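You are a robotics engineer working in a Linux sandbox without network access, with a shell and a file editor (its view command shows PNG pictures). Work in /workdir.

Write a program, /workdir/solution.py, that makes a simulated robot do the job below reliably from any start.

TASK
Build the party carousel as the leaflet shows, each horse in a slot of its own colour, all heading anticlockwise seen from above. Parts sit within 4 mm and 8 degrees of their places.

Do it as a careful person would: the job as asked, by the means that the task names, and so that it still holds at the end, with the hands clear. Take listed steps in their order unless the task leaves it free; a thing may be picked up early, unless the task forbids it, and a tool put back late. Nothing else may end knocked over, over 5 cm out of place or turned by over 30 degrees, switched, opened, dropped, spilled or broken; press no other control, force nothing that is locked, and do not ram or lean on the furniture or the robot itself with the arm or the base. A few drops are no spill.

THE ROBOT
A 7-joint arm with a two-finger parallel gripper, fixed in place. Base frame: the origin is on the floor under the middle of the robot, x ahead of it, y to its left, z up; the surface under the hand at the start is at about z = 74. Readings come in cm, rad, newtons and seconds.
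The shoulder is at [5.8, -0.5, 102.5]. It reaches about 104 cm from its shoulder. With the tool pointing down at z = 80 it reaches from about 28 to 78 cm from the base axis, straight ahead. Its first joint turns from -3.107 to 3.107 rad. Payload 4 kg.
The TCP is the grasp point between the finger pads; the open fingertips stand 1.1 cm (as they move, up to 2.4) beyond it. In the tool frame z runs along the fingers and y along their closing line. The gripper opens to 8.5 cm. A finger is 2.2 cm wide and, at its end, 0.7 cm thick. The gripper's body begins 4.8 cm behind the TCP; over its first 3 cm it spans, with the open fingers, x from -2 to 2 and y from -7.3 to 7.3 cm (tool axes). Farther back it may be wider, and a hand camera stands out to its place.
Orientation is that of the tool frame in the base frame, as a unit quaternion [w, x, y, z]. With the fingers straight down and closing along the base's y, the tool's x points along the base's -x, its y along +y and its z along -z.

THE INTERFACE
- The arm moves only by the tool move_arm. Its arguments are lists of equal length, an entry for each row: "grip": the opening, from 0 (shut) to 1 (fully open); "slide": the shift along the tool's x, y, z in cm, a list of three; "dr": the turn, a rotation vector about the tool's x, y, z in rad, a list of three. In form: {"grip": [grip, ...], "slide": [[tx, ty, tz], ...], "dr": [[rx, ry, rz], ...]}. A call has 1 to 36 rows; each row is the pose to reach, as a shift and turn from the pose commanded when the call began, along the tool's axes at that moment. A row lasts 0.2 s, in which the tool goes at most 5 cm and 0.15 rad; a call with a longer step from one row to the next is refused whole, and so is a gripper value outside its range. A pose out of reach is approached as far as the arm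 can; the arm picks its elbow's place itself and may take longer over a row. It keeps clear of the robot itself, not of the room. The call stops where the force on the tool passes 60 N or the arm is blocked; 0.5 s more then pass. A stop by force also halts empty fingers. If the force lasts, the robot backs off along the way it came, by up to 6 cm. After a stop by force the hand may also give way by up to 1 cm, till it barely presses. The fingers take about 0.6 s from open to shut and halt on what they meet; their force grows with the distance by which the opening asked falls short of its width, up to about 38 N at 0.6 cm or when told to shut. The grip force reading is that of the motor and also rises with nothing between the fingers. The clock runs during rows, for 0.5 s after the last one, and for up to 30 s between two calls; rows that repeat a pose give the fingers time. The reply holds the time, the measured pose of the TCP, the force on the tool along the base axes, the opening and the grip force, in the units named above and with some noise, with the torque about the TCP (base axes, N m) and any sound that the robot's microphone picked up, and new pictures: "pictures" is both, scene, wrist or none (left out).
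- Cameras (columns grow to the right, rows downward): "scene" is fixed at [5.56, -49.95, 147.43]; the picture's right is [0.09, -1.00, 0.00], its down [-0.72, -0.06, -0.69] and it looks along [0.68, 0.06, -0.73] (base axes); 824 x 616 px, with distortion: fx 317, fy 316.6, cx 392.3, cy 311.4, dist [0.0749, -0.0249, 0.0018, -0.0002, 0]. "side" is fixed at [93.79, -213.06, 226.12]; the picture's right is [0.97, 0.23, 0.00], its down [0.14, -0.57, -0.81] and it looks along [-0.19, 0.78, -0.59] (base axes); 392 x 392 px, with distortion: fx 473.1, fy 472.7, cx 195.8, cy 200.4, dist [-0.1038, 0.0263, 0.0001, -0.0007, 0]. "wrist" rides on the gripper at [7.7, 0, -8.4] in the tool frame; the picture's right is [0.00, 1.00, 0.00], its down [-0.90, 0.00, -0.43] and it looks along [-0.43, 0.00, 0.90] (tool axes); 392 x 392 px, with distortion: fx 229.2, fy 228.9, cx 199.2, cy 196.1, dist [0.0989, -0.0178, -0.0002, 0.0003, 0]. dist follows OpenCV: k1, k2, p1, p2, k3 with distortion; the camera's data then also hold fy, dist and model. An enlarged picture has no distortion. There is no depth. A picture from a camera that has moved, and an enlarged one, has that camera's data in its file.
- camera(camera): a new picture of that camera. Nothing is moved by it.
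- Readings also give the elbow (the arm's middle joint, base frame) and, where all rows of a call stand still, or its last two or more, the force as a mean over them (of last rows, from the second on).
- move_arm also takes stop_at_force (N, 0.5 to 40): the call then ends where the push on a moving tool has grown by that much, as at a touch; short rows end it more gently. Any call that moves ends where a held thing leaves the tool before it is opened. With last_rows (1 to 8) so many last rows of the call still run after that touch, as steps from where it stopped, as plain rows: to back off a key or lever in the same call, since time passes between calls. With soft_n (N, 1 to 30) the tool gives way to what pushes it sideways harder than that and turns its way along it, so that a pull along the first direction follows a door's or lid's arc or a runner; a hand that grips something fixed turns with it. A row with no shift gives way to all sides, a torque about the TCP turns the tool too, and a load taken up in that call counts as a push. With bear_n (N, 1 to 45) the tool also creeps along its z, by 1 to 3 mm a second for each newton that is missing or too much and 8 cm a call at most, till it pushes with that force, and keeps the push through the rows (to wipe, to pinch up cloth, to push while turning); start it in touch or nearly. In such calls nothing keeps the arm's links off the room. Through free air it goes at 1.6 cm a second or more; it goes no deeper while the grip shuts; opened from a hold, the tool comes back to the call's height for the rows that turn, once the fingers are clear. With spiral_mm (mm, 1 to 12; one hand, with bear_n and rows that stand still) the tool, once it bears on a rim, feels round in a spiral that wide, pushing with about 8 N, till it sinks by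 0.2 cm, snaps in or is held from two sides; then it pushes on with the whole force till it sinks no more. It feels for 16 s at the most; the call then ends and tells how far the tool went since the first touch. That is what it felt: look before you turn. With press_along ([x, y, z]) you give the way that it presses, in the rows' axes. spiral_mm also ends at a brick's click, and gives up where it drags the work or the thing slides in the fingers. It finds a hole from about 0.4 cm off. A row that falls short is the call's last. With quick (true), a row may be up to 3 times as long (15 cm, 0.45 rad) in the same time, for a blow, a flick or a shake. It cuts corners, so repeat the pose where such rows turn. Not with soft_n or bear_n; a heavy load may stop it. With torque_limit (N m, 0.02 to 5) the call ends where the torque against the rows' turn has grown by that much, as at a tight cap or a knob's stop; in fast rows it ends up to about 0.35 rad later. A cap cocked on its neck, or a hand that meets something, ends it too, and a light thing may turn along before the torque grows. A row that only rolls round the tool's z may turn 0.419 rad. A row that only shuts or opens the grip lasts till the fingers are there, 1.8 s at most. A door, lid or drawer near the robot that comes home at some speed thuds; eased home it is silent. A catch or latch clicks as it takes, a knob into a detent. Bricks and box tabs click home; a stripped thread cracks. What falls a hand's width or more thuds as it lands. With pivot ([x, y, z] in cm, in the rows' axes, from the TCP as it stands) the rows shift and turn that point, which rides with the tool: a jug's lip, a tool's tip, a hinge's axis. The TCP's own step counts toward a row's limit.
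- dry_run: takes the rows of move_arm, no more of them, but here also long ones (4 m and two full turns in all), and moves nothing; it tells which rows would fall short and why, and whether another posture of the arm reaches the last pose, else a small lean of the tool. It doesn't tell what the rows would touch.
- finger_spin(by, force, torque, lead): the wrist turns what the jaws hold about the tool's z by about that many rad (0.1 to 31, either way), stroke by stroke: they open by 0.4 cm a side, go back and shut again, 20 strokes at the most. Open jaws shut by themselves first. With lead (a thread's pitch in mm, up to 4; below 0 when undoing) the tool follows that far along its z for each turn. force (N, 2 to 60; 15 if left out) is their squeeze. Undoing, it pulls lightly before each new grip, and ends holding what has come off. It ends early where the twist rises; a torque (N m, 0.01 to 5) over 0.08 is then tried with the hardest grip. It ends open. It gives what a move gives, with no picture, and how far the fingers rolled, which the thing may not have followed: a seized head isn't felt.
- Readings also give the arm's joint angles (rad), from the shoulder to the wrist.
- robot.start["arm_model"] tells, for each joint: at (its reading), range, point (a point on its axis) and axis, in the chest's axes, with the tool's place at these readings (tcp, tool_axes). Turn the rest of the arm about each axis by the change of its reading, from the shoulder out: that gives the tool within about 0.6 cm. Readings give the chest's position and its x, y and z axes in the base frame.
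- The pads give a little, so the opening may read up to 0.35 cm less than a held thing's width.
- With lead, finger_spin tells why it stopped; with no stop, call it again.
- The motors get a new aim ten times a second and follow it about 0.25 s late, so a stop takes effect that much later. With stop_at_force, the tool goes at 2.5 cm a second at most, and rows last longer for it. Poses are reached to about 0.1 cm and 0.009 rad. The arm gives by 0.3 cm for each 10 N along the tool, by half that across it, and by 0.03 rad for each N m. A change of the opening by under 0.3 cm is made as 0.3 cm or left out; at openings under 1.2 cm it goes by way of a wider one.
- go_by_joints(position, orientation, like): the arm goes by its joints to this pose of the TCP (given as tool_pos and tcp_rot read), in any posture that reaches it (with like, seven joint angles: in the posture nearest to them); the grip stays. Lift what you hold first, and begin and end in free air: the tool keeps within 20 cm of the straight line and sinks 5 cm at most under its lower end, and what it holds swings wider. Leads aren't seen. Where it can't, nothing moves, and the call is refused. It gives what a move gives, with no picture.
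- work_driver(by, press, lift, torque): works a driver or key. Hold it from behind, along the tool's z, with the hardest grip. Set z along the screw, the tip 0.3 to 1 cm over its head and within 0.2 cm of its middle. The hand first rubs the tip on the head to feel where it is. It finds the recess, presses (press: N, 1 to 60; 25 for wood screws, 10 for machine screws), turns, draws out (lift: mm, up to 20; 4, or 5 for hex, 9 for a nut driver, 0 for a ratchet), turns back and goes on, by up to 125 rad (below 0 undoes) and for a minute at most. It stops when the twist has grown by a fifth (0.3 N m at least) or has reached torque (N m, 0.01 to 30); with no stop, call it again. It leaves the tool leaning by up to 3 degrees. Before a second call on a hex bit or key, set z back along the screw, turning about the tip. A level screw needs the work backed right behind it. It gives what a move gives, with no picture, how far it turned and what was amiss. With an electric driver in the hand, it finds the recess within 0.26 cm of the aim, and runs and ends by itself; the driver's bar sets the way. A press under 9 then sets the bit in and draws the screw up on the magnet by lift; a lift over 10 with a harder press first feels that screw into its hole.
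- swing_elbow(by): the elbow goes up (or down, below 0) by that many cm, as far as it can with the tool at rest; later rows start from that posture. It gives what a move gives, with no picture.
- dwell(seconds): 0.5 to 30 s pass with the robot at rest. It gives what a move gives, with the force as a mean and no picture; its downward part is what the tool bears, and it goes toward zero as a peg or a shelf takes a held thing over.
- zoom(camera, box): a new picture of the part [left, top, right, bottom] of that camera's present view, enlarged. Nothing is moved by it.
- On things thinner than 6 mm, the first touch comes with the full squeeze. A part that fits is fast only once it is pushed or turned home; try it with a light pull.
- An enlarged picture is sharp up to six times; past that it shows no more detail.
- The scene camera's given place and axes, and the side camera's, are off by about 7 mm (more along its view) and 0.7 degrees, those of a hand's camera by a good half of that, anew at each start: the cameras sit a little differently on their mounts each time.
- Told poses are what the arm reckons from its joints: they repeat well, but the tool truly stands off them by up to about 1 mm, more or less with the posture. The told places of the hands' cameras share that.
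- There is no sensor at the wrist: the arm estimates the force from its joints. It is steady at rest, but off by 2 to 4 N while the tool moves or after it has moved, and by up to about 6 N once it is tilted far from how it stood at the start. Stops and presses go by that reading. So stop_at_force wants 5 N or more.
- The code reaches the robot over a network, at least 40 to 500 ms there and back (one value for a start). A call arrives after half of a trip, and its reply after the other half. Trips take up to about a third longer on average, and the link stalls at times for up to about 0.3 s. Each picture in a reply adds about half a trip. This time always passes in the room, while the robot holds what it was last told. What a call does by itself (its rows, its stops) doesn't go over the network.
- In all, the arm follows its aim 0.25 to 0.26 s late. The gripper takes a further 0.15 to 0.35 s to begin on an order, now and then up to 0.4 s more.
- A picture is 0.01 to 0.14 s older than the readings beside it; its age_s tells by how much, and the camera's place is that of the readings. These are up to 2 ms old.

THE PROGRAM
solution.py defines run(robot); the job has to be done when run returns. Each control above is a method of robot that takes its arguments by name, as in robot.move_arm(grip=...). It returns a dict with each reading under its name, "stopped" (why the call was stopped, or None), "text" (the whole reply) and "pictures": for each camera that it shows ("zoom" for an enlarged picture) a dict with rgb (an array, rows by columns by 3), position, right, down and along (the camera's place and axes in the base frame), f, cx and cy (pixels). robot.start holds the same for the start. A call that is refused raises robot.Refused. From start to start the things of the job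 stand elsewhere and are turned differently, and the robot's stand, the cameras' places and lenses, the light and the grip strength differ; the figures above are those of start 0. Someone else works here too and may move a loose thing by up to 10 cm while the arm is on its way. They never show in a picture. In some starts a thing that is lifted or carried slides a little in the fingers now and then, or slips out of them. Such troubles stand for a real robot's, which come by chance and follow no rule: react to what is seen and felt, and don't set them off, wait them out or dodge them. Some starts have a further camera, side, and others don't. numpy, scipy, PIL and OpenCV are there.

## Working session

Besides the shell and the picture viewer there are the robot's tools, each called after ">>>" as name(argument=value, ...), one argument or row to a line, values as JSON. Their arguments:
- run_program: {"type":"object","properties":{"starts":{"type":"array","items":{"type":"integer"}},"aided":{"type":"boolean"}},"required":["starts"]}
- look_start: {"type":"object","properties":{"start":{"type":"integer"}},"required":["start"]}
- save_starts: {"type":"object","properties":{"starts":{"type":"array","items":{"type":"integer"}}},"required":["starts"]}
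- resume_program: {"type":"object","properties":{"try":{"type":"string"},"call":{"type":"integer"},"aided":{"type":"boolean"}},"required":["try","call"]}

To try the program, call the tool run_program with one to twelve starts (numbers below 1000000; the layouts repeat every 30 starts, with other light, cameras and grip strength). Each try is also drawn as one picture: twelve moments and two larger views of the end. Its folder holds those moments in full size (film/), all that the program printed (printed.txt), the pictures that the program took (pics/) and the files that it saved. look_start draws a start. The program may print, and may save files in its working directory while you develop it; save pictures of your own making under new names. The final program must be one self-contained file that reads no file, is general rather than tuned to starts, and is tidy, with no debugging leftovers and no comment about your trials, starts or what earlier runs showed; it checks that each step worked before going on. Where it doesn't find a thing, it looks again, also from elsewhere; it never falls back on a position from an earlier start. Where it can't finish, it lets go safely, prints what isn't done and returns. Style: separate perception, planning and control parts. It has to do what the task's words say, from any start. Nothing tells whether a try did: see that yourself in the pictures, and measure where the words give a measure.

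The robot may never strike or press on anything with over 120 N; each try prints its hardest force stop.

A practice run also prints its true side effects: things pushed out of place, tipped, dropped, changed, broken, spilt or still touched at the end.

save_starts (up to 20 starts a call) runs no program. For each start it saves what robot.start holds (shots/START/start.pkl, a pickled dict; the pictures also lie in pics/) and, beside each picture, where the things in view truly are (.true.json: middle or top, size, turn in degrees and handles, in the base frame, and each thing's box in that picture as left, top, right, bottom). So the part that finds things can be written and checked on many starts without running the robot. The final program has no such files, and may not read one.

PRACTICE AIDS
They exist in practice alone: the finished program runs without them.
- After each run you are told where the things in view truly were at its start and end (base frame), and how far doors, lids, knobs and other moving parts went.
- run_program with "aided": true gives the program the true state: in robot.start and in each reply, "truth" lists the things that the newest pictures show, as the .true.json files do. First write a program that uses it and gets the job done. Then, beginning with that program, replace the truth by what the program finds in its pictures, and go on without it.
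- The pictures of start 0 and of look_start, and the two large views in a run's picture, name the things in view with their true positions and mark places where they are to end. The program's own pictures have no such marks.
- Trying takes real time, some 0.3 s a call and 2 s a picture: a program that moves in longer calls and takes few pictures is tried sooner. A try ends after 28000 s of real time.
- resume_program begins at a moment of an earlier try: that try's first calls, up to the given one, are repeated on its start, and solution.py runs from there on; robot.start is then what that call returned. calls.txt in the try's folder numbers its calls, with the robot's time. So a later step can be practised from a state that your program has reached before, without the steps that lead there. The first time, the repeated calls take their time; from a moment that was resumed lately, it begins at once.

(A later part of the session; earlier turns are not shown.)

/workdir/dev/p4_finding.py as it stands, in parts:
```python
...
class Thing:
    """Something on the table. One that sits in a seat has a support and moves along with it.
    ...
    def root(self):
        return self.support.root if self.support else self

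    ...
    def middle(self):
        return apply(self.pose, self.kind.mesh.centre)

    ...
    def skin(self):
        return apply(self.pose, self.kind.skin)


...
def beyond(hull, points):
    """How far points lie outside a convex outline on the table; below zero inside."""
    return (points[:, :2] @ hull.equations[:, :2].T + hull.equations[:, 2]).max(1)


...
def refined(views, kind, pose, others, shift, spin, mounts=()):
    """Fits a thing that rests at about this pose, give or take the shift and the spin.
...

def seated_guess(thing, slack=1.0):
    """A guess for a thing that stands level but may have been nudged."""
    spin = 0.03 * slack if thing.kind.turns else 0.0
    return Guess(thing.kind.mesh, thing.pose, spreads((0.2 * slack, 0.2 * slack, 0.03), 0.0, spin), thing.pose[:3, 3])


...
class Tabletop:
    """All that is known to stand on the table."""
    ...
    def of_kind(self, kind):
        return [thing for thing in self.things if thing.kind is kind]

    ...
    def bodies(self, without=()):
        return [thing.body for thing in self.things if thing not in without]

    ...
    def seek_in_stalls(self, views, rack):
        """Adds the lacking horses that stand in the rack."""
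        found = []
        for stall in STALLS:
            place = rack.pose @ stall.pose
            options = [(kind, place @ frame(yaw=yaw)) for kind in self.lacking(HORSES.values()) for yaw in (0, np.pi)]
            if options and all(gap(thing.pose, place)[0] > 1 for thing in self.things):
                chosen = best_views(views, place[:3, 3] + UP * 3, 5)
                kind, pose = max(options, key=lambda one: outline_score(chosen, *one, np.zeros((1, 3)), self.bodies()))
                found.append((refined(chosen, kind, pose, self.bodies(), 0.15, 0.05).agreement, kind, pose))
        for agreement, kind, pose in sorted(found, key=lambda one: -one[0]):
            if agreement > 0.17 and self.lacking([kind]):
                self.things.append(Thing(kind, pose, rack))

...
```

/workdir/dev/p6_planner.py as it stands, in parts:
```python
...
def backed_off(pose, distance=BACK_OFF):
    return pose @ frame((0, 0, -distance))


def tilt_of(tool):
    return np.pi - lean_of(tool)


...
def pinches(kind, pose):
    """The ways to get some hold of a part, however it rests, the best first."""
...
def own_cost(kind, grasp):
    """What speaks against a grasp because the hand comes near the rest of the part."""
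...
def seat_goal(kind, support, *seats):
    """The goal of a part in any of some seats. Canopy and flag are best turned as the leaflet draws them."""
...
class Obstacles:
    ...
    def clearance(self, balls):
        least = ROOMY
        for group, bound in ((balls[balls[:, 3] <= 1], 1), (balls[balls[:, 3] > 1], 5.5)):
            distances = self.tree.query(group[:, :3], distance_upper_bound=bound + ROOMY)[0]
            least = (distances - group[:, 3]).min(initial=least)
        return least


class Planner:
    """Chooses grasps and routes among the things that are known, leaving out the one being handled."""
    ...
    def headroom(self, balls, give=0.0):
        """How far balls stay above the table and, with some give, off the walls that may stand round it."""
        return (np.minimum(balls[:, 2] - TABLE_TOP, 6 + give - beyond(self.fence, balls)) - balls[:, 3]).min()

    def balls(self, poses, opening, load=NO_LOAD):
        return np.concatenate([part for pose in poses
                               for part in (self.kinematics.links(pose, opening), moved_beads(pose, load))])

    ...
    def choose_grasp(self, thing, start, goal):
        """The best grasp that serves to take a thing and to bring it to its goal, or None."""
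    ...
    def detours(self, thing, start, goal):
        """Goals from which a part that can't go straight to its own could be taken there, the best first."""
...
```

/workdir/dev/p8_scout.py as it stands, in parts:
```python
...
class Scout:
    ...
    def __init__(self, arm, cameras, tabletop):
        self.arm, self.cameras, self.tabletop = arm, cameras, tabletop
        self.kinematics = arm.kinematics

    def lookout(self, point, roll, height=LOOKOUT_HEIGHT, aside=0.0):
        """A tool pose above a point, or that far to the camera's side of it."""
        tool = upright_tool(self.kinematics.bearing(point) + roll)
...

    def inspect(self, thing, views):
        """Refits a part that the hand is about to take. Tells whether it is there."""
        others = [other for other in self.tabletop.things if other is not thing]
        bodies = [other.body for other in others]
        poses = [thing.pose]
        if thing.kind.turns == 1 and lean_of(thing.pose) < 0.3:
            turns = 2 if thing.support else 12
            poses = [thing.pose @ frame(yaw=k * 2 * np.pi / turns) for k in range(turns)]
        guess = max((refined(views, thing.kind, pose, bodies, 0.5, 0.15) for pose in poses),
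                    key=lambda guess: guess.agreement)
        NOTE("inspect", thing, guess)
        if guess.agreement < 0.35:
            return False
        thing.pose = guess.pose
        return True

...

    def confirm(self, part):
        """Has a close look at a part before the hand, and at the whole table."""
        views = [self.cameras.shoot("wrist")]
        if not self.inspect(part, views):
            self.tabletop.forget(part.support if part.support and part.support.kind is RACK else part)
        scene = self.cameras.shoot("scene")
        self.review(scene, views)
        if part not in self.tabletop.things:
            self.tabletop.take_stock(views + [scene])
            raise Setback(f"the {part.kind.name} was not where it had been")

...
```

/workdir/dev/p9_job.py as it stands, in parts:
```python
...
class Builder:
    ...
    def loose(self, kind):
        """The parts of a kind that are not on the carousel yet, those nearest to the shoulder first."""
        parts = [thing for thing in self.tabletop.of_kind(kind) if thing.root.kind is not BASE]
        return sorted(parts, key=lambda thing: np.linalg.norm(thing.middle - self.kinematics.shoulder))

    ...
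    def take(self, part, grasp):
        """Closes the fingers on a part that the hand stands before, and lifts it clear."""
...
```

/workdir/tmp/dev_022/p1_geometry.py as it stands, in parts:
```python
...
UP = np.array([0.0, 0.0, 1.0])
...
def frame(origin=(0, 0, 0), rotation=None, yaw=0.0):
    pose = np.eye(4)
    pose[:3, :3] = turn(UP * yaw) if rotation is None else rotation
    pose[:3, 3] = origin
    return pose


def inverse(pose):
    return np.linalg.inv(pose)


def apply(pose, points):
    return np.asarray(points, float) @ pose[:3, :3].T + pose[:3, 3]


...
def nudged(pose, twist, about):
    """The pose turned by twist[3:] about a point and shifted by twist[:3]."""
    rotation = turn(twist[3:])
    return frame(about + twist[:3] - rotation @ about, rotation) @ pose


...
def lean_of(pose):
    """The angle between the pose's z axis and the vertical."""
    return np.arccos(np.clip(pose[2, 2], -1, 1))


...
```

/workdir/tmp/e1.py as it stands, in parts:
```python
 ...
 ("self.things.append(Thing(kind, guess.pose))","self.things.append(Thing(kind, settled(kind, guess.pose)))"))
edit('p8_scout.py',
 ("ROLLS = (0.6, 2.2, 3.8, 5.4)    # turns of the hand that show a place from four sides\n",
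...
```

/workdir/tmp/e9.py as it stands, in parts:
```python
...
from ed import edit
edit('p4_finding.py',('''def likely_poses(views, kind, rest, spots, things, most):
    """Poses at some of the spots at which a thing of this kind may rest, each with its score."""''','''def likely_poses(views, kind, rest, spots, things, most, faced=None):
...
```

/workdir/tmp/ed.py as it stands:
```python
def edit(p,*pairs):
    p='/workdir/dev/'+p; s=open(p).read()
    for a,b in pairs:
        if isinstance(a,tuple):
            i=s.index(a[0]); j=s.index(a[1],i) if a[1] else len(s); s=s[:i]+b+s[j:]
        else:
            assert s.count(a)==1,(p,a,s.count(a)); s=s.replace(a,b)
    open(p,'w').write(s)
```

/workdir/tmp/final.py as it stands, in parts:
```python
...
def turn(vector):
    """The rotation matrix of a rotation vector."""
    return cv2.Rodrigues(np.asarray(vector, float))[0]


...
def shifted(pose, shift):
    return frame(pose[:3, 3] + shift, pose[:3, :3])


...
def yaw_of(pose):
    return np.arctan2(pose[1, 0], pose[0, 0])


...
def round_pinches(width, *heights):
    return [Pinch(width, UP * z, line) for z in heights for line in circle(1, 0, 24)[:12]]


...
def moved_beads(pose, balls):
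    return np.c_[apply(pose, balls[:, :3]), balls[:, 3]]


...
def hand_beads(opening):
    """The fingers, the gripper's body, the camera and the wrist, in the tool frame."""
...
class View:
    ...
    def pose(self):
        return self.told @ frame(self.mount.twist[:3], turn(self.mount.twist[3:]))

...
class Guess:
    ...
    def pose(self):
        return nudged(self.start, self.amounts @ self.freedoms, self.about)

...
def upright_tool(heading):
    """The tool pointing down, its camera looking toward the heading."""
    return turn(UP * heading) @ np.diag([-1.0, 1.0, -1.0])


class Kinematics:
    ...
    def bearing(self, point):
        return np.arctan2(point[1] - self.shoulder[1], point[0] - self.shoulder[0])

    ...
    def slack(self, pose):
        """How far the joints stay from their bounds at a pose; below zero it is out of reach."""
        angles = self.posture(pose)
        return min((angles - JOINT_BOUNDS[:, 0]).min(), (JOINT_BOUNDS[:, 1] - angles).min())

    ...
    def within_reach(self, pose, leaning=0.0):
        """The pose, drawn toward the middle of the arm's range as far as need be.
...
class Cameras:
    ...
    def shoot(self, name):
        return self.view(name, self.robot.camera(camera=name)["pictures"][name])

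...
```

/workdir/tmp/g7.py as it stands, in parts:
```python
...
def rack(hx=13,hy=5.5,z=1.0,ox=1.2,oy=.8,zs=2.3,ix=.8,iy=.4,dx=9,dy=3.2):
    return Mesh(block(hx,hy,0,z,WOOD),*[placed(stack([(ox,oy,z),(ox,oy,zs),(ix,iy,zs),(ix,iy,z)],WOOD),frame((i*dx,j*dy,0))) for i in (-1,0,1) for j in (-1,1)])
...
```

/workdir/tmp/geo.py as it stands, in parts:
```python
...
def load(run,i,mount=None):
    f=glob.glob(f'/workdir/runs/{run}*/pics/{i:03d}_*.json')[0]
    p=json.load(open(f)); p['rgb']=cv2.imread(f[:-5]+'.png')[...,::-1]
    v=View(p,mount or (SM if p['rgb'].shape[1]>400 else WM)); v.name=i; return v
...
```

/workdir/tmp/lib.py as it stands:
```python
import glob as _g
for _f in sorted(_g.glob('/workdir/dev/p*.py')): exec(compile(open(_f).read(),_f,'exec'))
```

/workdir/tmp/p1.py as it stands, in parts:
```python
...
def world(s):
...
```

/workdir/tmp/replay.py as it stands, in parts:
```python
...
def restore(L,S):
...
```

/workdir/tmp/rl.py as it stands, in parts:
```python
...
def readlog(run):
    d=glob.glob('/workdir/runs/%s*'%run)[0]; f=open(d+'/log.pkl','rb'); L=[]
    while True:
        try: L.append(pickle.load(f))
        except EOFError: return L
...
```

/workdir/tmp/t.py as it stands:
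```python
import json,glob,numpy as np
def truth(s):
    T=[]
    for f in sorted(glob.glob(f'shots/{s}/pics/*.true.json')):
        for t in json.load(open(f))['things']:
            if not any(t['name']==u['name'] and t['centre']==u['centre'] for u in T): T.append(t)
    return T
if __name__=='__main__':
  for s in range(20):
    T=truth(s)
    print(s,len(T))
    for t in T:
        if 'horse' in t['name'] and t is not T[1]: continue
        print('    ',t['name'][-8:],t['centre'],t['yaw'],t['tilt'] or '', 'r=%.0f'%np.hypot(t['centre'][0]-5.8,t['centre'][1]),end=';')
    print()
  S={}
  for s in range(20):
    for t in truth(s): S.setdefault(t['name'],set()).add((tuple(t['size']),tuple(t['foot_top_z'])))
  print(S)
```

```bash
cd /workdir && cat tmp/rl.py; grep -n "^def \|^from\|^import" tmp/lib.py; grep -E "inspect|last|seated" runs/028_start25/notes.txt | head -20 | cut -c1-200; cat > tmp/d25.py <<'EOF'
from replay import *
run='028_start25'; L=readlog(run); S=pickle.load(open('/workdir/runs/%s/state_257_setback.pkl'%run,'rb')); B=restore(L,S)
for t in B.tabletop.things: print(t.kind.name,t.pose[:3,3].round(2),round(yaw_of(t.pose)*57.3))
print({k:(m.twist.round(3),np.round(m.white,2)) for k,m in B.cameras.mounts.items()})
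ims=[]
for n in range(195,260):
    if L[n][0]=='camera' and L[n][1]['camera']=='wrist' and n in(201,221,256): ims.append(cv2.resize(np.asarray(L[n][2]['pictures']['wrist']['rgb']),None,fx=1.5,fy=1.5,interpolation=cv2.INTER_CUBIC))
cv2.imwrite('/workdir/tmp/a.png',np.concatenate(ims,1)[...,::-1])
EOF
cd tmp && python3 d25.py
```

```text
"""reads a run's log"""
from geo import *
def readlog(run):
    d=glob.glob('/workdir/runs/%s*'%run)[0]; f=open(d+'/log.pkl','rb'); L=[]
    while True:
        try: L.append(pickle.load(f))
        except EOFError: return L
if __name__=='__main__':
    L=readlog(sys.argv[1]); a,b=int(sys.argv[2]),int(sys.argv[3]); ims=[];lab=[]
    for i in range(a,min(b+1,len(L))):
        for c,p in (L[i][2].get('pictures') or {}).items():
            if len(sys.argv)>6 and c not in sys.argv[6]: continue
            ims.append(np.ascontiguousarray(p['rgb'][...,::-1])); lab.append('%d %s'%(i,c))
    mont(ims,int(sys.argv[4]),int(sys.argv[5]),labels=lab); print(len(ims))
1:import glob as _g
#19 t67 c19 inspect column <0.80 n154 [0.06 0.01 0.   0.   0.   0.37]>
#22 t69 c19 last column <0.81 n159 [-0.03 -0.01  0.    0.    0.    0.04]>
#41 t95 c20 seated column <0.80 n373 [-0.02 -0.04  0.   -0.09 -0.17 -0.12]> <0.66 n496 [ 0.01 -0.04  0.01  0.    0.   -0.02]> [-0.03  0.02 -0.01][-0.2 -0.1 -0.1]
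#43 t99 c20 inspect pink horse <0.55 n164 [ 0.02  0.06 -0.   -0.21  0.01  0.17]>
#46 t101 c21 last pink horse <0.58 n185 [-0.02 -0.02 -0.   -0.24  0.25 -0.09]>
#63 t128 c22 seated pink horse <0.74 n310 [ 0.04  0.06 -0.03  0.3   0.01 -0.13]> <0.77 n404 [0.03 0.01 0.01 0.   0.   0.02]> [ 0.03 -0.04 -0.04][-0.2 -0.2 -0.1]
#65 t135 c22 inspect blue horse <0.58 n168 [-0.02  0.09 -0.   -0.33  0.22 -0.11]>
#68 t137 c22 last blue horse <0.61 n188 [ 0.03 -0.   -0.    0.17  0.07  0.08]>
#94 t227 c65 inspect blue horse <0.81 n194 [ 0.01  0.03  0.    0.    0.   -0.28]>
#98 t252 c78 inspect blue horse <0.90 n103 [-0.02 -0.01  0.    0.    0.    0.07]>
#101 t261 c85 last blue horse <0.82 n96 [ 0.01  0.01  0.    0.    0.   -0.01]>
#127 t350 c145 inspect blue horse <0.83 n91 [ 0.03  0.07  0.    0.    0.   -0.76]>
#130 t361 c155 last blue horse <0.84 n96 [ 0.02 -0.03  0.    0.    0.   -0.34]>
#160 t447 c183 inspect blue horse <0.89 n260 [0.01 0.   0.   0.   0.   0.17]>
#163 t449 c183 last blue horse <0.89 n252 [-0.    0.01  0.    0.    0.   -0.08]>
#177 t470 c184 inspect blue horse <0.91 n259 [0.03 0.08 0.   0.   0.   0.11]>
#180 t476 c184 inspect blue horse <0.82 n242 [ 0.02  0.03  0.    0.    0.   -0.17]>
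#183 t478 c185 last blue horse <0.82 n242 [-0.01 -0.    0.    0.    0.   -0.01]>
#199 t502 c185 seated blue horse <0.80 n293 [-0.02 -0.02 -0.13  0.5   0.52  0.06]> <0.72 n339 [-0.01  0.02 -0.01  0.    0.   -0.09]> [ 0.04  0.04 -0.12][-0.6 -0.4  0.1]
#201 t507 c185 inspect green horse <0.38 n165 [ 0.32  0.32 -0.   -0.19  0.21  1.42]>
base [52.28 19.09 74.  ] 44
canopy [47.63 41.32 74.  ] 0
deck [70.13  2.98 74.01] 52
holder [78.71 16.7  73.98] -45
leaflet [64.41 63.06 74.  ] 35
green horse [45.19 21.11 75.68] -106
pink horse [57.6  24.3  75.76] 134
post [80.76 29.02 74.  ] 0
flag [85.94 23.69 74.  ] -31
column [52.28 19.09 75.9 ] 44
jar [36.75 45.96 74.  ] 0
jar [50.48 54.38 74.  ] 0
jar [39.45 55.34 74.  ] 0
jar [13.91 50.96 74.  ] 0
blue horse [50.44 26.22 75.68] -166
rack [31.45 35.97 74.  ] 141
green horse [36.4 27.8 75. ] -39
blue horse [26.49 44.14 75.  ] 141
{'scene': (array([-0.929, -0.938, -0.137, -0.004,  0.015, -0.003]), array([1.09, 1.  , 0.83])), 'wrist': (array([ 0.226,  0.114, -0.182,  0.001, -0.007, -0.005]), array([1.04, 1.  , 0.86]))}
```

View /workdir/tmp/a.png

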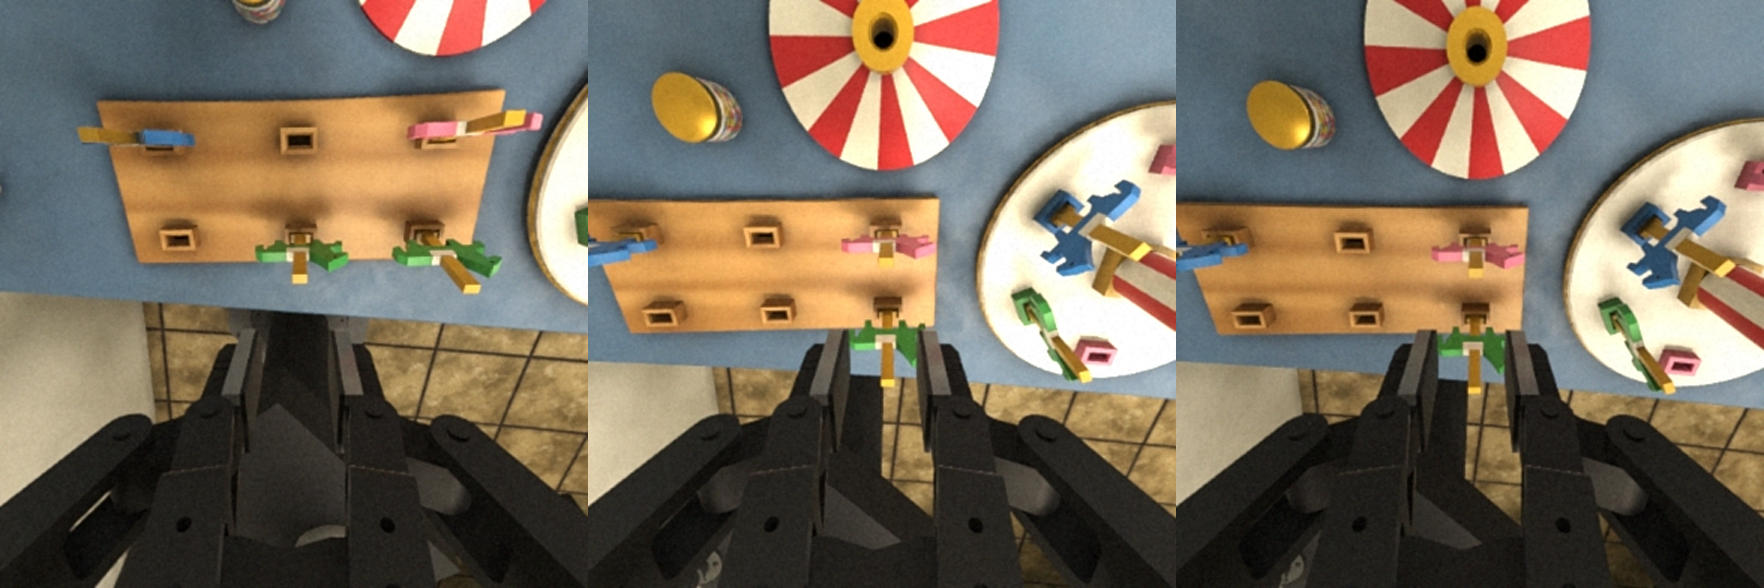

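```bash
cd /workdir && cat dev/p1_geometry.py | sed -n 1,90p; cat > tmp/d25.py <<'EOF'
from replay import *
import lib
lib.NOTE=lambda *a:0
run='028_start25'; L=readlog(run); S=pickle.load(open('/workdir/runs/%s/state_257_setback.pkl'%run,'rb')); B=restore(L,S)
W=B.tabletop; rack=W.of_kind(RACK)[0]
def view(n):
    B.arm.reading=[l[2] for l in L[:n+1] if 'tool_pos' in l[2]][-1]
    return B.cameras.view('wrist',L[n][2]['pictures']['wrist'])
W.things=[t for t in W.things if t.support is not rack]
for n,kind,near in ((221,HORSES[PINK],(40.5,32.7)),(256,HORSES[PINK],(40.5,32.7)),(201,HORSES[GREEN],(29.4,33.5)),(201,HORSES[GREEN],(36.4,27.8)),(201,HORSES[BLUE],(26.5,44))):
    place=min((rack.pose@s.pose for s in STALLS),key=lambda p:np.linalg.norm(p[:2,3]-near)); v=view(n)
    for yaw in (0,np.pi):
      for lean in (0,-0.08,0.08):
        pose=place@frame(yaw=yaw); pose=nudged(pose,np.r_[0,0,0,pose[:3,0]*lean],apply(pose,UP*0.7))
        g=refined([v],kind,pose,W.bodies(),0.5,0.15)
        print(n,kind.name,round(yaw,1),lean,round(g.agreement,2),(inverse(place)@g.pose)[:3,3].round(2),round(lean_of(g.pose)*57.3,1),apply(g.pose,UP*4.6).round(2))
EOF
cd tmp && python3 d25.py
```

```text
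# =============================================================================
# Geometry
# =============================================================================

UP = np.array([0.0, 0.0, 1.0])


def turn(vector):
    """The rotation matrix of a rotation vector."""
    return cv2.Rodrigues(np.asarray(vector, float))[0]


def turn_vector(rotation):
    return Rotation.from_matrix(rotation).as_rotvec()


def frame(origin=(0, 0, 0), rotation=None, yaw=0.0):
    pose = np.eye(4)
    pose[:3, :3] = turn(UP * yaw) if rotation is None else rotation
    pose[:3, 3] = origin
    return pose


def inverse(pose):
    return np.linalg.inv(pose)


def apply(pose, points):
    return np.asarray(points, float) @ pose[:3, :3].T + pose[:3, 3]


def shifted(pose, shift):
    return frame(pose[:3, 3] + shift, pose[:3, :3])


def nudged(pose, twist, about):
    """The pose turned by twist[3:] about a point and shifted by twist[:3]."""
    rotation = turn(twist[3:])
    return frame(about + twist[:3] - rotation @ about, rotation) @ pose


def unit(vector):
    vector = np.asarray(vector, float)
    return vector / np.maximum(np.linalg.norm(vector, axis=-1, keepdims=True), 1e-12)


def wrap(angle, period=2 * np.pi):
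    return (angle + period / 2) % period - period / 2


def yaw_of(pose):
    return np.arctan2(pose[1, 0], pose[0, 0])


def lean_of(pose):
    """The angle between the pose's z axis and the vertical."""
    return np.arccos(np.clip(pose[2, 2], -1, 1))


def gap(first, second):
    """The distance and the angle between two poses."""
    return (np.linalg.norm(first[:3, 3] - second[:3, 3]),
            np.linalg.norm(turn_vector(first[:3, :3].T @ second[:3, :3])))


def close(first, second):
    distance, angle = gap(first, second)
    return distance < 1.5 and angle < 0.3


class Mesh:
    """Coloured triangles, with the edges that can show in a picture."""

    def __init__(self, *solids):
        triangles = np.concatenate([solid[0] for solid in solids])
        colours = np.concatenate([solid[1] for solid in solids])
        normals = np.cross(triangles[:, 1] - triangles[:, 0], triangles[:, 2] - triangles[:, 0])
        solid = np.linalg.norm(normals, axis=1) > 1e-7
        self.triangles, self.colours, self.normals = triangles[solid], colours[solid], unit(normals[solid])
        corners = self.triangles.reshape(-1, 3)
        self.centre = (corners.min(0) + corners.max(0)) / 2
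        self.radius = np.linalg.norm(corners - self.centre, axis=1).max()
        ids = np.unique(corners.round(5) + 0.0, axis=0, return_inverse=True)[1].reshape(-1, 3)
        users = {}
        for face, corner in itertools.product(range(len(ids)), range(3)):
            key = frozenset((ids[face, corner], ids[face, (corner + 1) % 3]))
            users.setdefault(key, []).append((face, corner))
        face, corner, other = np.array([(*used[0], used[-1][0]) for used in users.values()]).T
        self.edges = np.stack([self.triangles[face, corner], self.triangles[face, (corner + 1) % 3]], 1)
221 pink horse 0 0 0.12 [ 0.03 -0.22  0.  ] 0.1 [40.55 32.95 79.6 ]
221 pink horse 0 -0.08 0.11 [ 0.1  -0.46  0.  ] 4.3 [40.44 32.92 79.59]
221 pink horse 0 0.08 0.23 [0.02 0.01 0.  ] 4.8 [40.68 33.05 79.59]
221 pink horse 3.1 0 0.32 [-0.1  -0.45 -0.  ] 0.6 [40.83 33.09 79.6 ]
221 pink horse 3.1 -0.08 0.37 [-0.1 -0.   0. ] 4.9 [40.76 33.01 79.59]
221 pink horse 3.1 0.08 0.06 [-0.07 -0.24  0.  ] 4.5 [40.42 32.63 79.59]
256 pink horse 0 0 0.16 [-0.03 -0.15 -0.  ] 0.3 [40.59 32.86 79.6 ]
256 pink horse 0 -0.08 0.13 [-0.04 -0.31  0.  ] 4.3 [40.47 32.69 79.59]
256 pink horse 0 0.08 0.26 [ 0.02 -0.01  0.  ] 4.9 [40.71 33.06 79.59]
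256 pink horse 3.1 0 0.32 [-0.09 -0.46 -0.  ] 0.4 [40.83 33.09 79.6 ]
256 pink horse 3.1 -0.08 0.45 [-0.1   0.01  0.  ] 5.0 [40.76 33.01 79.58]
256 pink horse 3.1 0.08 0.11 [-0.09 -0.27  0.  ] 4.5 [40.45 32.64 79.59]
201 green horse 0 0 0.28 [ 0.09 -0.09 -0.  ] 0.3 [29.43 33.63 79.6 ]
201 green horse 0 -0.08 0.23 [ 0.06 -0.23  0.  ] 4.6 [29.27 33.44 79.59]
201 green horse 0 0.08 0.2 [0.06 0.05 0.  ] 4.6 [29.59 33.77 79.59]
201 green horse 3.1 0 0.46 [ 0.05 -0.1  -0.  ] 0.3 [29.46 33.62 79.6 ]
201 green horse 3.1 -0.08 0.41 [0.06 0.27 0.  ] 4.0 [29.41 33.56 79.59]
201 green horse 3.1 0.08 0.41 [ 0.06 -0.51  0.  ] 3.8 [29.51 33.69 79.59]
201 green horse 0 0 0.34 [ 0.33  0.08 -0.  ] 0.5 [36.05 27.95 79.6 ]
201 green horse 0 -0.08 0.42 [ 0.07 -0.13  0.  ] 4.6 [36.2  27.67 79.59]
201 green horse 0 0.08 0.1 [0.03 0.33 0.  ] 4.3 [36.39 27.84 79.59]
201 green horse 3.1 0 0.73 [ 0.04  0.15 -0.  ] 1.8 [36.15 27.65 79.6 ]
201 green horse 3.1 -0.08 0.19 [0.12 0.45 0.  ] 4.7 [36.26 27.82 79.59]
201 green horse 3.1 0.08 0.81 [ 0.1  -0.14  0.  ] 4.6 [36.18 27.68 79.59]
201 blue horse 0 0 0.56 [-0.09 -0.39  0.  ] 0.6 [26.83 44.43 79.6 ]
201 blue horse 0 -0.08 0.08 [-0.06 -0.3   0.  ] 4.6 [26.53 44.02 79.59]
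201 blue horse 0 0.08 0.68 [-0.08 -0.09  0.  ] 2.9 [26.76 44.33 79.6 ]
201 blue horse 3.1 0 0.57 [-0.  -0.4 -0. ] 0.6 [26.78 44.47 79.6 ]
201 blue horse 3.1 -0.08 0.63 [ 0.   -0.06  0.  ] 3.2 [26.7  44.38 79.6 ]
201 blue horse 3.1 0.08 0.13 [ 0.01 -0.56  0.  ] 4.3 [26.62 44.3  79.59]
```

```bash
cd /workdir && python3 - <<'EOF'
import sys; sys.path.insert(0,'tmp')
from ed import edit
edit('p4_finding.py',
('''def seated_guess(''','''def rocked(pose):
    """A horse's pose in a stall: as it is, and leaning to either side as far as the play lets it."""
    return [nudged(pose, np.r_[0, 0, 0, pose[:3, 0] * lean], apply(pose, UP * 0.7)) for lean in (0, -0.08, 0.08)]


def seated_guess('''),
('''                found.append((refined(chosen, kind, pose, self.bodies(), 0.15, 0.05).agreement, kind, pose))
''','''                guesses = [refined(chosen, kind, start, self.bodies(), 0.15, 0.05) for start in rocked(pose)]
                found.append((max(guess.agreement for guess in guesses), kind, pose))
'''))
edit('p8_scout.py',
('''        self.kinematics = arm.kinematics

    def lookout''','''        self.kinematics = arm.kinematics
        self.doubted = []

    def lookout'''),
(('''    def inspect(self''','''    def confirm(self'''),
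'''    def accept(self, part, guess):
        """Takes over a part's fit if it is good enough, and tells whether it is.

        Less is asked each time that the part has turned up again where it seemed to be missing.
        """
        doubts = sum(gap(pose, part.pose)[0] < 1.5 for pose in self.doubted)
        if guess.agreement < max(0.33 * 0.75 ** doubts, 0.15):
            self.doubted.append(part.pose)
            return False
        part.pose = guess.pose
        return True

    def inspect(self, part, views):
        """Refits a part that the hand is about to take. Tells whether it is there."""
        poses = [part.pose]
        if part.kind.turns == 1 and lean_of(part.pose) < 0.3:
            turns = 2 if part.support else 12
            poses = [part.pose @ frame(yaw=k * 2 * np.pi / turns) for k in range(turns)]
        if part.support and part.support.kind is RACK:
            poses = [start for pose in poses for start in rocked(pose)]
        guess = max((refined(views, part.kind, pose, self.tabletop.bodies([part]), 0.5, 0.15) for pose in poses),
                    key=lambda guess: guess.agreement - 0.15 * gap(guess.pose, part.pose)[0])
        NOTE("inspect", part, guess, lean_of(guess.pose) * 57.3)
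        return self.accept(part, guess)

    def still_there(self, part):
        """Has a last look at a part just before the fingers go round it."""
        guess = refined([self.cameras.shoot("wrist")], part.kind, part.pose, self.tabletop.bodies([part]), 0.2, 0.05)
        NOTE("last", part, guess)
        return gap(guess.pose, part.pose)[0] < 0.5 and self.accept(part, guess)

'''))
EOF
cat tmp/p1.py; ls runs/028_start17/*.pkl | head -3; ls runs/028_start22/*.pkl | head -3; python3 tmp/rl.py 028_start17 357 366 5 380
```

```text
# offline planner test on true layouts
from f2 import *
lib.NOTE=lambda *a:0
def world(s):
    st=pickle.load(open(f'shots/{s}/start.pkl','rb'))
    class R: start=st
    a=Arm(R); C=Cameras(R,a); W=Tabletop()
    for t in sorted(truth(s),key=lambda t:'base' not in t['name']):
        if t['tilt']>5: continue
        k=NAME[t['name']]; P=frame(yaw=np.radians(t['yaw'])); c=np.array(t['centre'])-apply(P,k.mesh.centre); c[2]=75 if 'horse' in k.name else 74
        W.things.append(Thing(k,shifted(P,c)))
    W.trace_edge([C.first['scene']]); W.seek([C.first['scene']],[LEAFLET],.4)
    return a,C,W
STEPS=[(COLUMN,'base',COLUMN_SEAT)]+[(HORSES[c],'base',sl) for sl,c in zip(SLOTS,SLOT_COLOURS)]+[(DECK,'column',DECK_SEAT)]+[(JAR,'deck',RINGS[i]) for i in (0,2,1,3)]+[(POST,'column',POST_SEAT),(CANOPY,'post',CANOPY_SEAT),(FLAG,'canopy',FLAG_SEAT)]
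if __name__=='__main__':
  for s in map(int,sys.argv[1:]):
    a,C,W=world(s); K=a.kinematics; base=W.things[0]; cur=K.within_reach(frame([*base.pose[:2,3],110],upright_tool(K.bearing(base.pose[:3,3])+1))); out=[]; t0=time.time()
    sup={}
    for kind,sn,seat in STEPS:
        sup['base']=base; S=sup[sn]; built=W.borne_by(base); goal=seat_goal(kind,S,seat)
        parts=sorted([t for t in W.of_kind(kind) if t not in built],key=lambda t:np.linalg.norm(t.middle-K.shoulder))
        if not parts:
            th=Thing(kind,S.pose@seat.pose,S); W.things.append(th); sup[kind.name]=th; out.append(kind.name+':absent'); continue
        for th in parts:
            P=Planner(K,W,th); g=P.choose_grasp(th,cur,goal)
            if g: break
        if not g: out.append(kind.name+':NOGRASP'); th.pose=S.pose@seat.pose; th.support=S; sup[kind.name]=th; continue
        tool=th.pose@g.tool; r1=Planner(K,W).route(cur,backed_off(tool),g.opening,floor=93)
        skin=apply(inverse(g.tool),kind.skin); load=np.c_[skin,np.full(len(skin),.2)][::len(skin)//300+1]
        cur=shifted(tool,UP*(3 if 'horse' in kind.name else 1.5)); x=''
        if kind is POST:
            sh=list(itertools.islice(P.showings(g,cur,C.first['scene']),4)); rr=[P.route(cur,t,g.hold.width,load) is not None for t in sh]; x=' show%s'%[(round(tilt_of(t),1),int(r)) for t,r in zip(sh,rr)]
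            if any(rr): cur=sh[rr.index(True)]
        pl=goal.place(P.choose_place(g,cur,goal)[0])
        r2=P.route(cur,shifted(pl,UP*(seat.depth+2.5))@g.tool,g.hold.width,load)
        if not r1 or not r2 or x or tilt_of(tool)>.3: out.append('%s w%.1f t%.1f%s%s%s'%(kind.name[:3],g.hold.width,tilt_of(tool),'' if r1 else ' NOROUTE1','' if r2 else ' NOROUTE2',x.replace('np.float64','')))
        th.pose=pl; th.support=S; sup[kind.name]=th; cur=backed_off(pl@g.tool)
    print(s,'; '.join(out),'%.0fs'%(time.time()-t0),flush=True)
runs/028_start17/log.pkl
runs/028_start17/state_346_setback.pkl
runs/028_start17/state_366_setback.pkl
runs/028_start22/log.pkl
runs/028_start22/state_357_setback.pkl
runs/028_start22/state_377_setback.pkl
6
```

View /workdir/tmp/a.png

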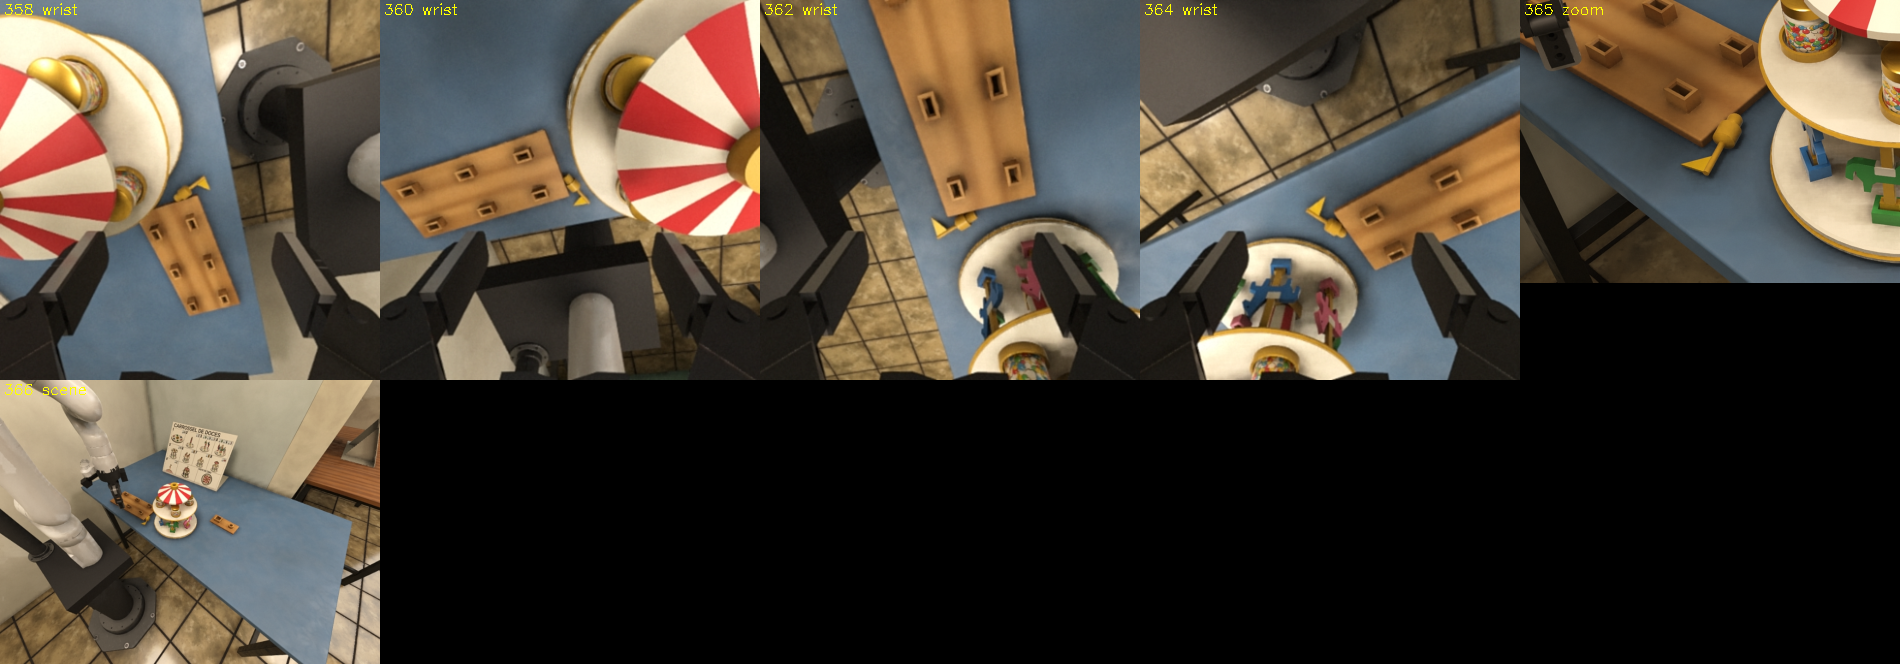

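```bash
cd /workdir && cat > tmp/mc.py <<'EOF'
# how often can a fallen part not be taken? usage: mc.py kind count [only-failures file]
from f2 import *
from p1 import world
import p1
lib.NOTE=lambda *a:0
STEPS=lib.STEPS
_w={}
def staged(s,step):
    if s not in _w: _w[s]=world(s)
    a,C,W0=_w[s]; W=Tabletop(); W.edge=W0.edge; W.things=[Thing(t.kind,t.pose.copy()) for t in W0.things]
    for k,(kind,sup,seat) in enumerate(STEPS[:step+1]):
        S=W.of_kind(sup)[0]; loose=[t for t in W.of_kind(kind) if t.root.kind is not BASE]
        th=loose[0] if loose else Thing(kind,S.pose)
        if not loose: W.things.append(th)
        if k==step: return a,W,th,seat_goal(kind,S,seat)
        th.pose=S.pose@seat.pose; th.support=S
def sample(name,seed):
    rng=np.random.default_rng(seed); s=int(rng.integers(30)); step=int(rng.choice([k for k,st in enumerate(STEPS) if name in st[0].name]))
    a,W,th,goal=staged(s,step); others=[t for t in W.things if t is not th]; tree=cKDTree(np.concatenate([t.skin for t in others])); flat=cKDTree(np.concatenate([t.skin[t.skin[:,2]<76.5][:,:2] for t in others if t.skin[:,2].min()<76]))
    while True:
        f=rng.random(); p=(f*th.middle+(1-f)*W.things[0].middle)*[1,1,0]+np.r_[rng.normal(size=2)*8,74]
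        pose=frame(p,yaw=rng.uniform(0,6.28))@th.kind.rests[1+int(rng.integers(len(th.kind.rests)-1))]
        sk=apply(pose,th.kind.skin)
        if flat.query(sk[:,:2])[0].min()<0.3 or tree.query(sk)[0].min()<0.3 or beyond(W.edge,sk).max()>-1: continue
        d=turn(UP*rng.uniform(0,6.28))[:,0]
        for _ in range(int(rng.uniform(0,150))):
            if tree.query(sk+d*0.1)[0].min()<0.14 or beyond(W.edge,sk+d*0.1).max()>-1: break
            sk=sk+d*0.1; pose=shifted(pose,d*0.1)
        th.pose=pose; th.support=None; th.handled=True
        return s,a,W,th,goal,tree.query(sk)[0].min()
def way(a,W,th,goal):
    K=a.kinematics; cur=K.within_reach(frame([*th.middle[:2],100],upright_tool(K.bearing(th.middle)+3))); P=Planner(K,W,th)
    if P.choose_grasp(th,cur,goal): return 'direct'
    for d in P.detours(th,cur,goal):
        g=P.choose_grasp(th,cur,d)
        if g: return 'pinch%.1f'%g.hold.width if d.rough else 'detour'
    return 'NONE'
if __name__=='__main__':
    name=sys.argv[1]; seeds=range(int(sys.argv[2])) if len(sys.argv)==3 else map(int,sys.argv[2:]); res=[]
    for seed in seeds:
        s,a,W,th,goal,room=sample(name,seed); t0=time.time(); r=way(a,W,th,goal); res.append(r)
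        near=min((t for t in W.things if t is not th),key=lambda t:cKDTree(t.skin).query(th.skin)[0].min())
        if r=='NONE' or len(sys.argv)>3: print(name,seed,'layout',s,r,'room %.1f'%room,near.kind.name,'from base %.1f'%np.linalg.norm((th.middle-W.things[0].middle)[:2]),'reach %.0f'%np.linalg.norm((th.middle-a.kinematics.shoulder)[:2]),'%.0fs'%(time.time()-t0),flush=True)
    print(name,{r:res.count(r) for r in sorted(set(res))})
EOF
export OMP_NUM_THREADS=1 PYTHONPATH=tmp; (timeout 560 python3 tmp/mc.py flag 70 > tmp/mc_flag.txt 2>&1 &); timeout 560 python3 tmp/mc.py jar 70 > tmp/mc_jar.txt 2>&1; sleep 5; cat tmp/mc_flag.txt tmp/mc_jar.txt
```

```text
Traceback (most recent call last):
  File "/workdir/tmp/mc.py", line 2, in <module>
    from f2 import *
  File "/workdir/tmp/f2.py", line 1, in <module>
    from geo import *
  File "/workdir/tmp/geo.py", line 3, in <module>
    from lib import *
  File "/workdir/tmp/lib.py", line 2, in <module>
    for _f in sorted(_g.glob('/workdir/dev/p*.py')): exec(compile(open(_f).read(),_f,'exec'))
                                                     ~~~~^^^^^^^^^^^^^^^^^^^^^^^^^^^^^^^^^^^^
  File "/workdir/dev/p0_head.py", line 12, in <module>
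    import cv2
ModuleNotFoundError: No module named 'cv2'
Traceback (most recent call last):
  File "/workdir/tmp/mc.py", line 2, in <module>
    from f2 import *
  File "/workdir/tmp/f2.py", line 1, in <module>
    from geo import *
  File "/workdir/tmp/geo.py", line 3, in <module>
    from lib import *
  File "/workdir/tmp/lib.py", line 2, in <module>
    for _f in sorted(_g.glob('/workdir/dev/p*.py')): exec(compile(open(_f).read(),_f,'exec'))
                                                     ~~~~^^^^^^^^^^^^^^^^^^^^^^^^^^^^^^^^^^^^
  File "/workdir/dev/p0_head.py", line 12, in <module>
    import cv2
ModuleNotFoundError: No module named 'cv2'
```

```bash
cd /workdir && export OMP_NUM_THREADS=1; timeout 560 python3 tmp/mc.py flag 70 > tmp/mc_flag.txt 2>&1 & cd /workdir; OMP_NUM_THREADS=1 timeout 560 python3 tmp/mc.py jar 70 > tmp/mc_jar.txt 2>&1; wait; cat tmp/mc_flag.txt tmp/mc_jar.txt
```

```text
flag 1 layout 14 NONE room 0.2 base from base 12.4 reach 62 22s
flag 10 layout 23 NONE room 0.2 base from base 12.4 reach 56 19s
flag 31 layout 16 NONE room 0.2 base from base 13.2 reach 39 14s
flag 38 layout 7 NONE room 0.2 leaflet from base 27.8 reach 66 19s
flag {'NONE': 4, 'detour': 10, 'direct': 55, 'pinch1.8': 1}
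jar {'detour': 2, 'direct': 67, 'pinch4.2': 1}
```

```bash
cd /workdir && cat > tmp/d17.py <<'EOF'
from replay import *
import lib,mc
lib.NOTE=lambda *a:0
FLAG.pinches=[*round_pinches(1.8,1.9),*round_pinches(1.16,0.6),*round_pinches(0.5,3.4),Pinch(6.0,UP*3,UP),Pinch(2.96,(1.23,0,5.1),(1,0,0))]
for run,n,pose in (('028_start17',346,frame([36.77,-1.81,74.9],turn(np.radians([-69.3,-82.7,98.3])))),('028_start22',357,frame([67.19,27.01,74.45],turn(np.radians([62.3,-43.3,-55.8])))),('028_start22',357,frame([67.21,27.0,74.41],turn(np.radians([71.3,-33.4,-71.5]))))):
    L=readlog(run); B=restore(L,pickle.load(open('/workdir/runs/%s/state_%d_setback.pkl'%(run,n),'rb'))); W=B.tabletop
    th=Thing(FLAG,pose); W.things.append(th); goal=seat_goal(FLAG,W.of_kind(CANOPY)[0],FLAG_SEAT); t0=time.time()
    print(run,mc.way(B.arm,W,th,goal),time.time()-t0,flush=True)
for seed in (1,10,31,38):
    s,a,W,th,goal,room=mc.sample('flag',seed); print(seed,mc.way(a,W,th,goal),flush=True)
EOF
python3 tmp/d17.py; python3 tmp/rl.py 028_start22 368 377 5 380
```

```text
6Traceback (most recent call last):
  File "/workdir/tmp/d17.py", line 7, in <module>
    th=Thing(FLAG,pose); W.things.append(th); goal=seat_goal(FLAG,W.of_kind(CANOPY)[0],FLAG_SEAT); t0=time.time()
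                                                                                                      ^^^^
NameError: name 'time' is not defined. Did you forget to import 'time'?
```

View /workdir/tmp/a.png

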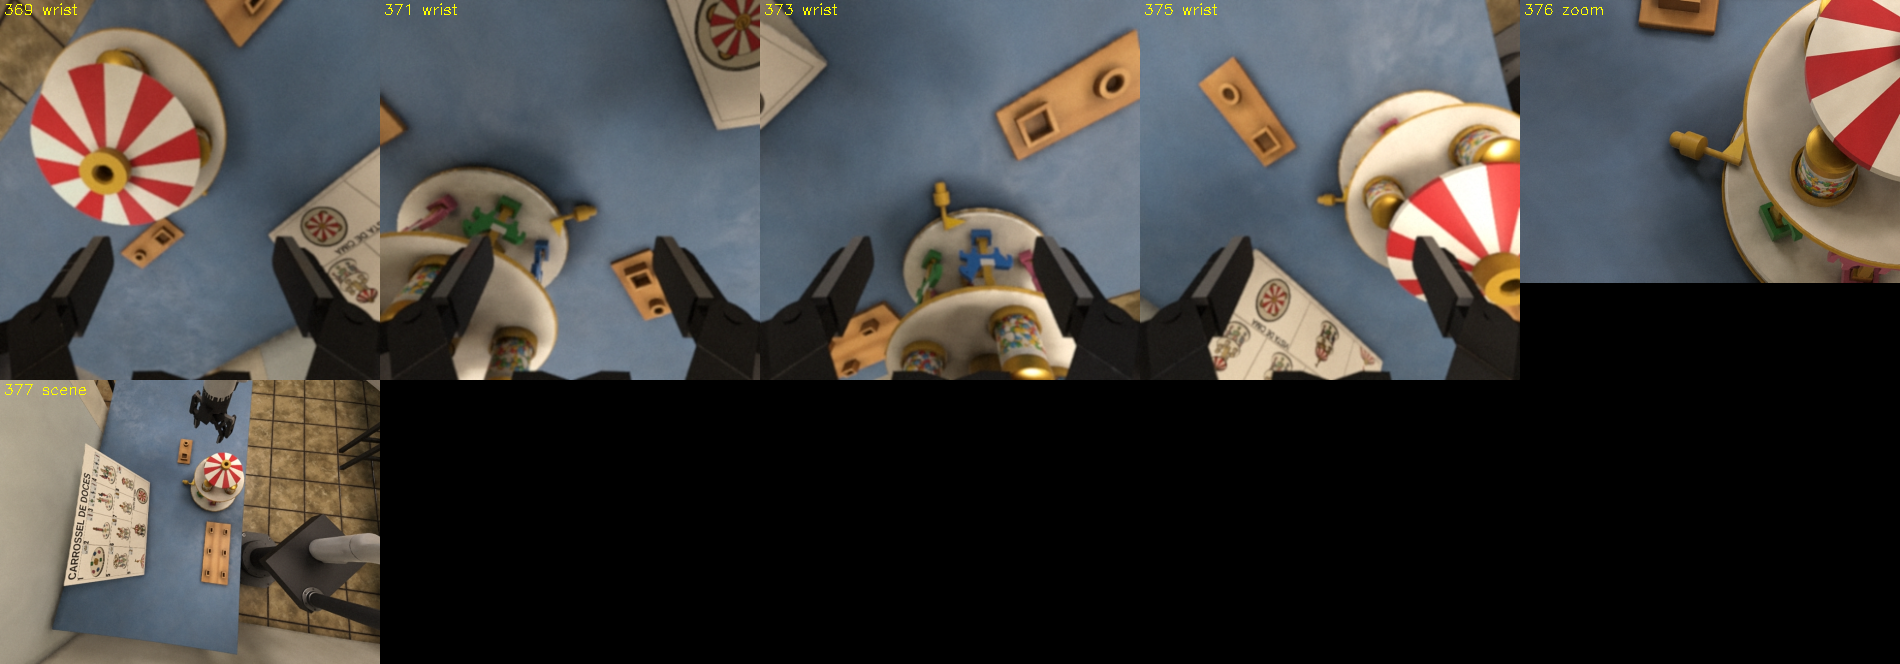

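```bash
cd /workdir && sed -i 's/^import lib,mc/import lib,mc,time/' tmp/d17.py && python3 tmp/d17.py
```

```text
028_start17 pinch0.5 23.942469120025635
028_start22 NONE 22.25066900253296
028_start22 NONE 22.366100072860718
1 NONE
10 NONE
31 pinch3.0
38 pinch0.5
```

```bash
cd /workdir && cat > tmp/d22.py <<'EOF'
from replay import *
import lib,mc,time
lib.NOTE=lambda *a:0
FLAG.pinches=[*round_pinches(1.8,1.9),*round_pinches(1.16,0.6),*round_pinches(0.5,3.4),Pinch(6.0,UP*3,UP),Pinch(2.96,(1.23,0,5.1),(1,0,0))]
def why(a,W,th):
    K=a.kinematics; P=Planner(K,W,th); rows=[]
    for g in pinches(FLAG,th.pose):
        if g.opening-g.hold.width>0.7: continue
        tool=th.pose@g.tool; poses=[tool,backed_off(tool,3),backed_off(tool),*[shifted(tool,UP*4*k/3) for k in (1,2,3)]]
        sl=min(K.slack(p) for p in (poses[0],poses[2],poses[5]))
        if sl<-0.1: continue
        hand=P.obstacles.clearance(moved_beads(tool,hand_beads(g.opening)))
        if hand<-0.6: continue
        allb=P.balls(poses,g.opening); rows.append((min(P.obstacles.clearance(allb),0.3),sl,hand,P.headroom(allb),own_cost(FLAG,g),g.hold.width,tilt_of(tool),g.cost))
    rows=[r for r in rows if r[4]<9]; rows.sort(key=lambda r:-min(r[0],r[1]*3+0.12))
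    print('all slack hand headroom own width tilt cost'); print(np.array(rows[:6]).round(2))
run,n,pose='028_start22',357,frame([67.19,27.01,74.45],turn(np.radians([62.3,-43.3,-55.8])))
L=readlog(run); B=restore(L,pickle.load(open('/workdir/runs/%s/state_%d_setback.pkl'%(run,n),'rb'))); W=B.tabletop
th=Thing(FLAG,pose); W.things.append(th); why(B.arm,W,th)
for seed in (1,10):
    s,a,W,th,goal,room=mc.sample('flag',seed); print(seed,(th.middle-W.things[0].middle).round(1),(W.things[0].middle-a.kinematics.shoulder).round(1),th.pose[:3,2].round(2)); why(a,W,th)
EOF
python3 tmp/d22.py
```

```text
all slack hand headroom own width tilt cost
[[ 0.06  0.46  0.06  0.2   0.15  1.16  0.29  5.62]
 [ 0.05  0.46  0.05  0.14  0.16  1.16  0.29  4.41]
 [-0.14  0.25 -0.14  0.54  0.29  0.5   0.81  6.31]
 [-0.17 -0.01 -0.17  1.17  0.04  6.    1.    6.36]
 [-0.17 -0.01 -0.17 -0.38  0.04  6.    1.    6.36]
 [-0.19 -0.   -0.19  1.09  0.04  6.    1.    4.56]]
1 [11.5  4.7 -1.6] [ 48.3  10.7 -26.2] [-0.38  0.93  0.  ]
all slack hand headroom own width tilt cost
[[-0.25  0.38 -0.24 -0.77  0.06  2.96  1.    6.32]
 [-0.25  0.38 -0.24  0.51  0.06  2.96  1.    6.32]
 [-0.29  0.43 -0.25  0.81  0.32  0.5   1.    4.5 ]
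 [-0.29  0.43 -0.25 -0.39  0.32  0.5   1.    4.5 ]
 [-0.29  0.43 -0.25 -0.39  0.32  0.5   1.    4.52]
 [-0.29  0.43 -0.25  0.81  0.32  0.5   1.    4.52]]
10 [ 8.7  8.7 -1.6] [ 40.6  18.8 -26.2] [-0.89  0.45  0.  ]
all slack hand headroom own width tilt cost
[[ 0.04  0.04  0.06  0.21  0.29  1.16  0.78  5.83]
 [ 0.04  0.04  0.06  0.21  0.29  1.16  0.78  5.83]
 [ 0.02  0.06  0.04  0.54  0.27  1.16  0.78  6.08]
 [ 0.02  0.06  0.04  0.54  0.27  1.16  0.78  6.08]
 [-0.17  0.06 -0.17  1.05  0.04  6.    0.5   5.55]
 [-0.17  0.06 -0.17  1.05  0.04  6.    0.5   5.55]]
```

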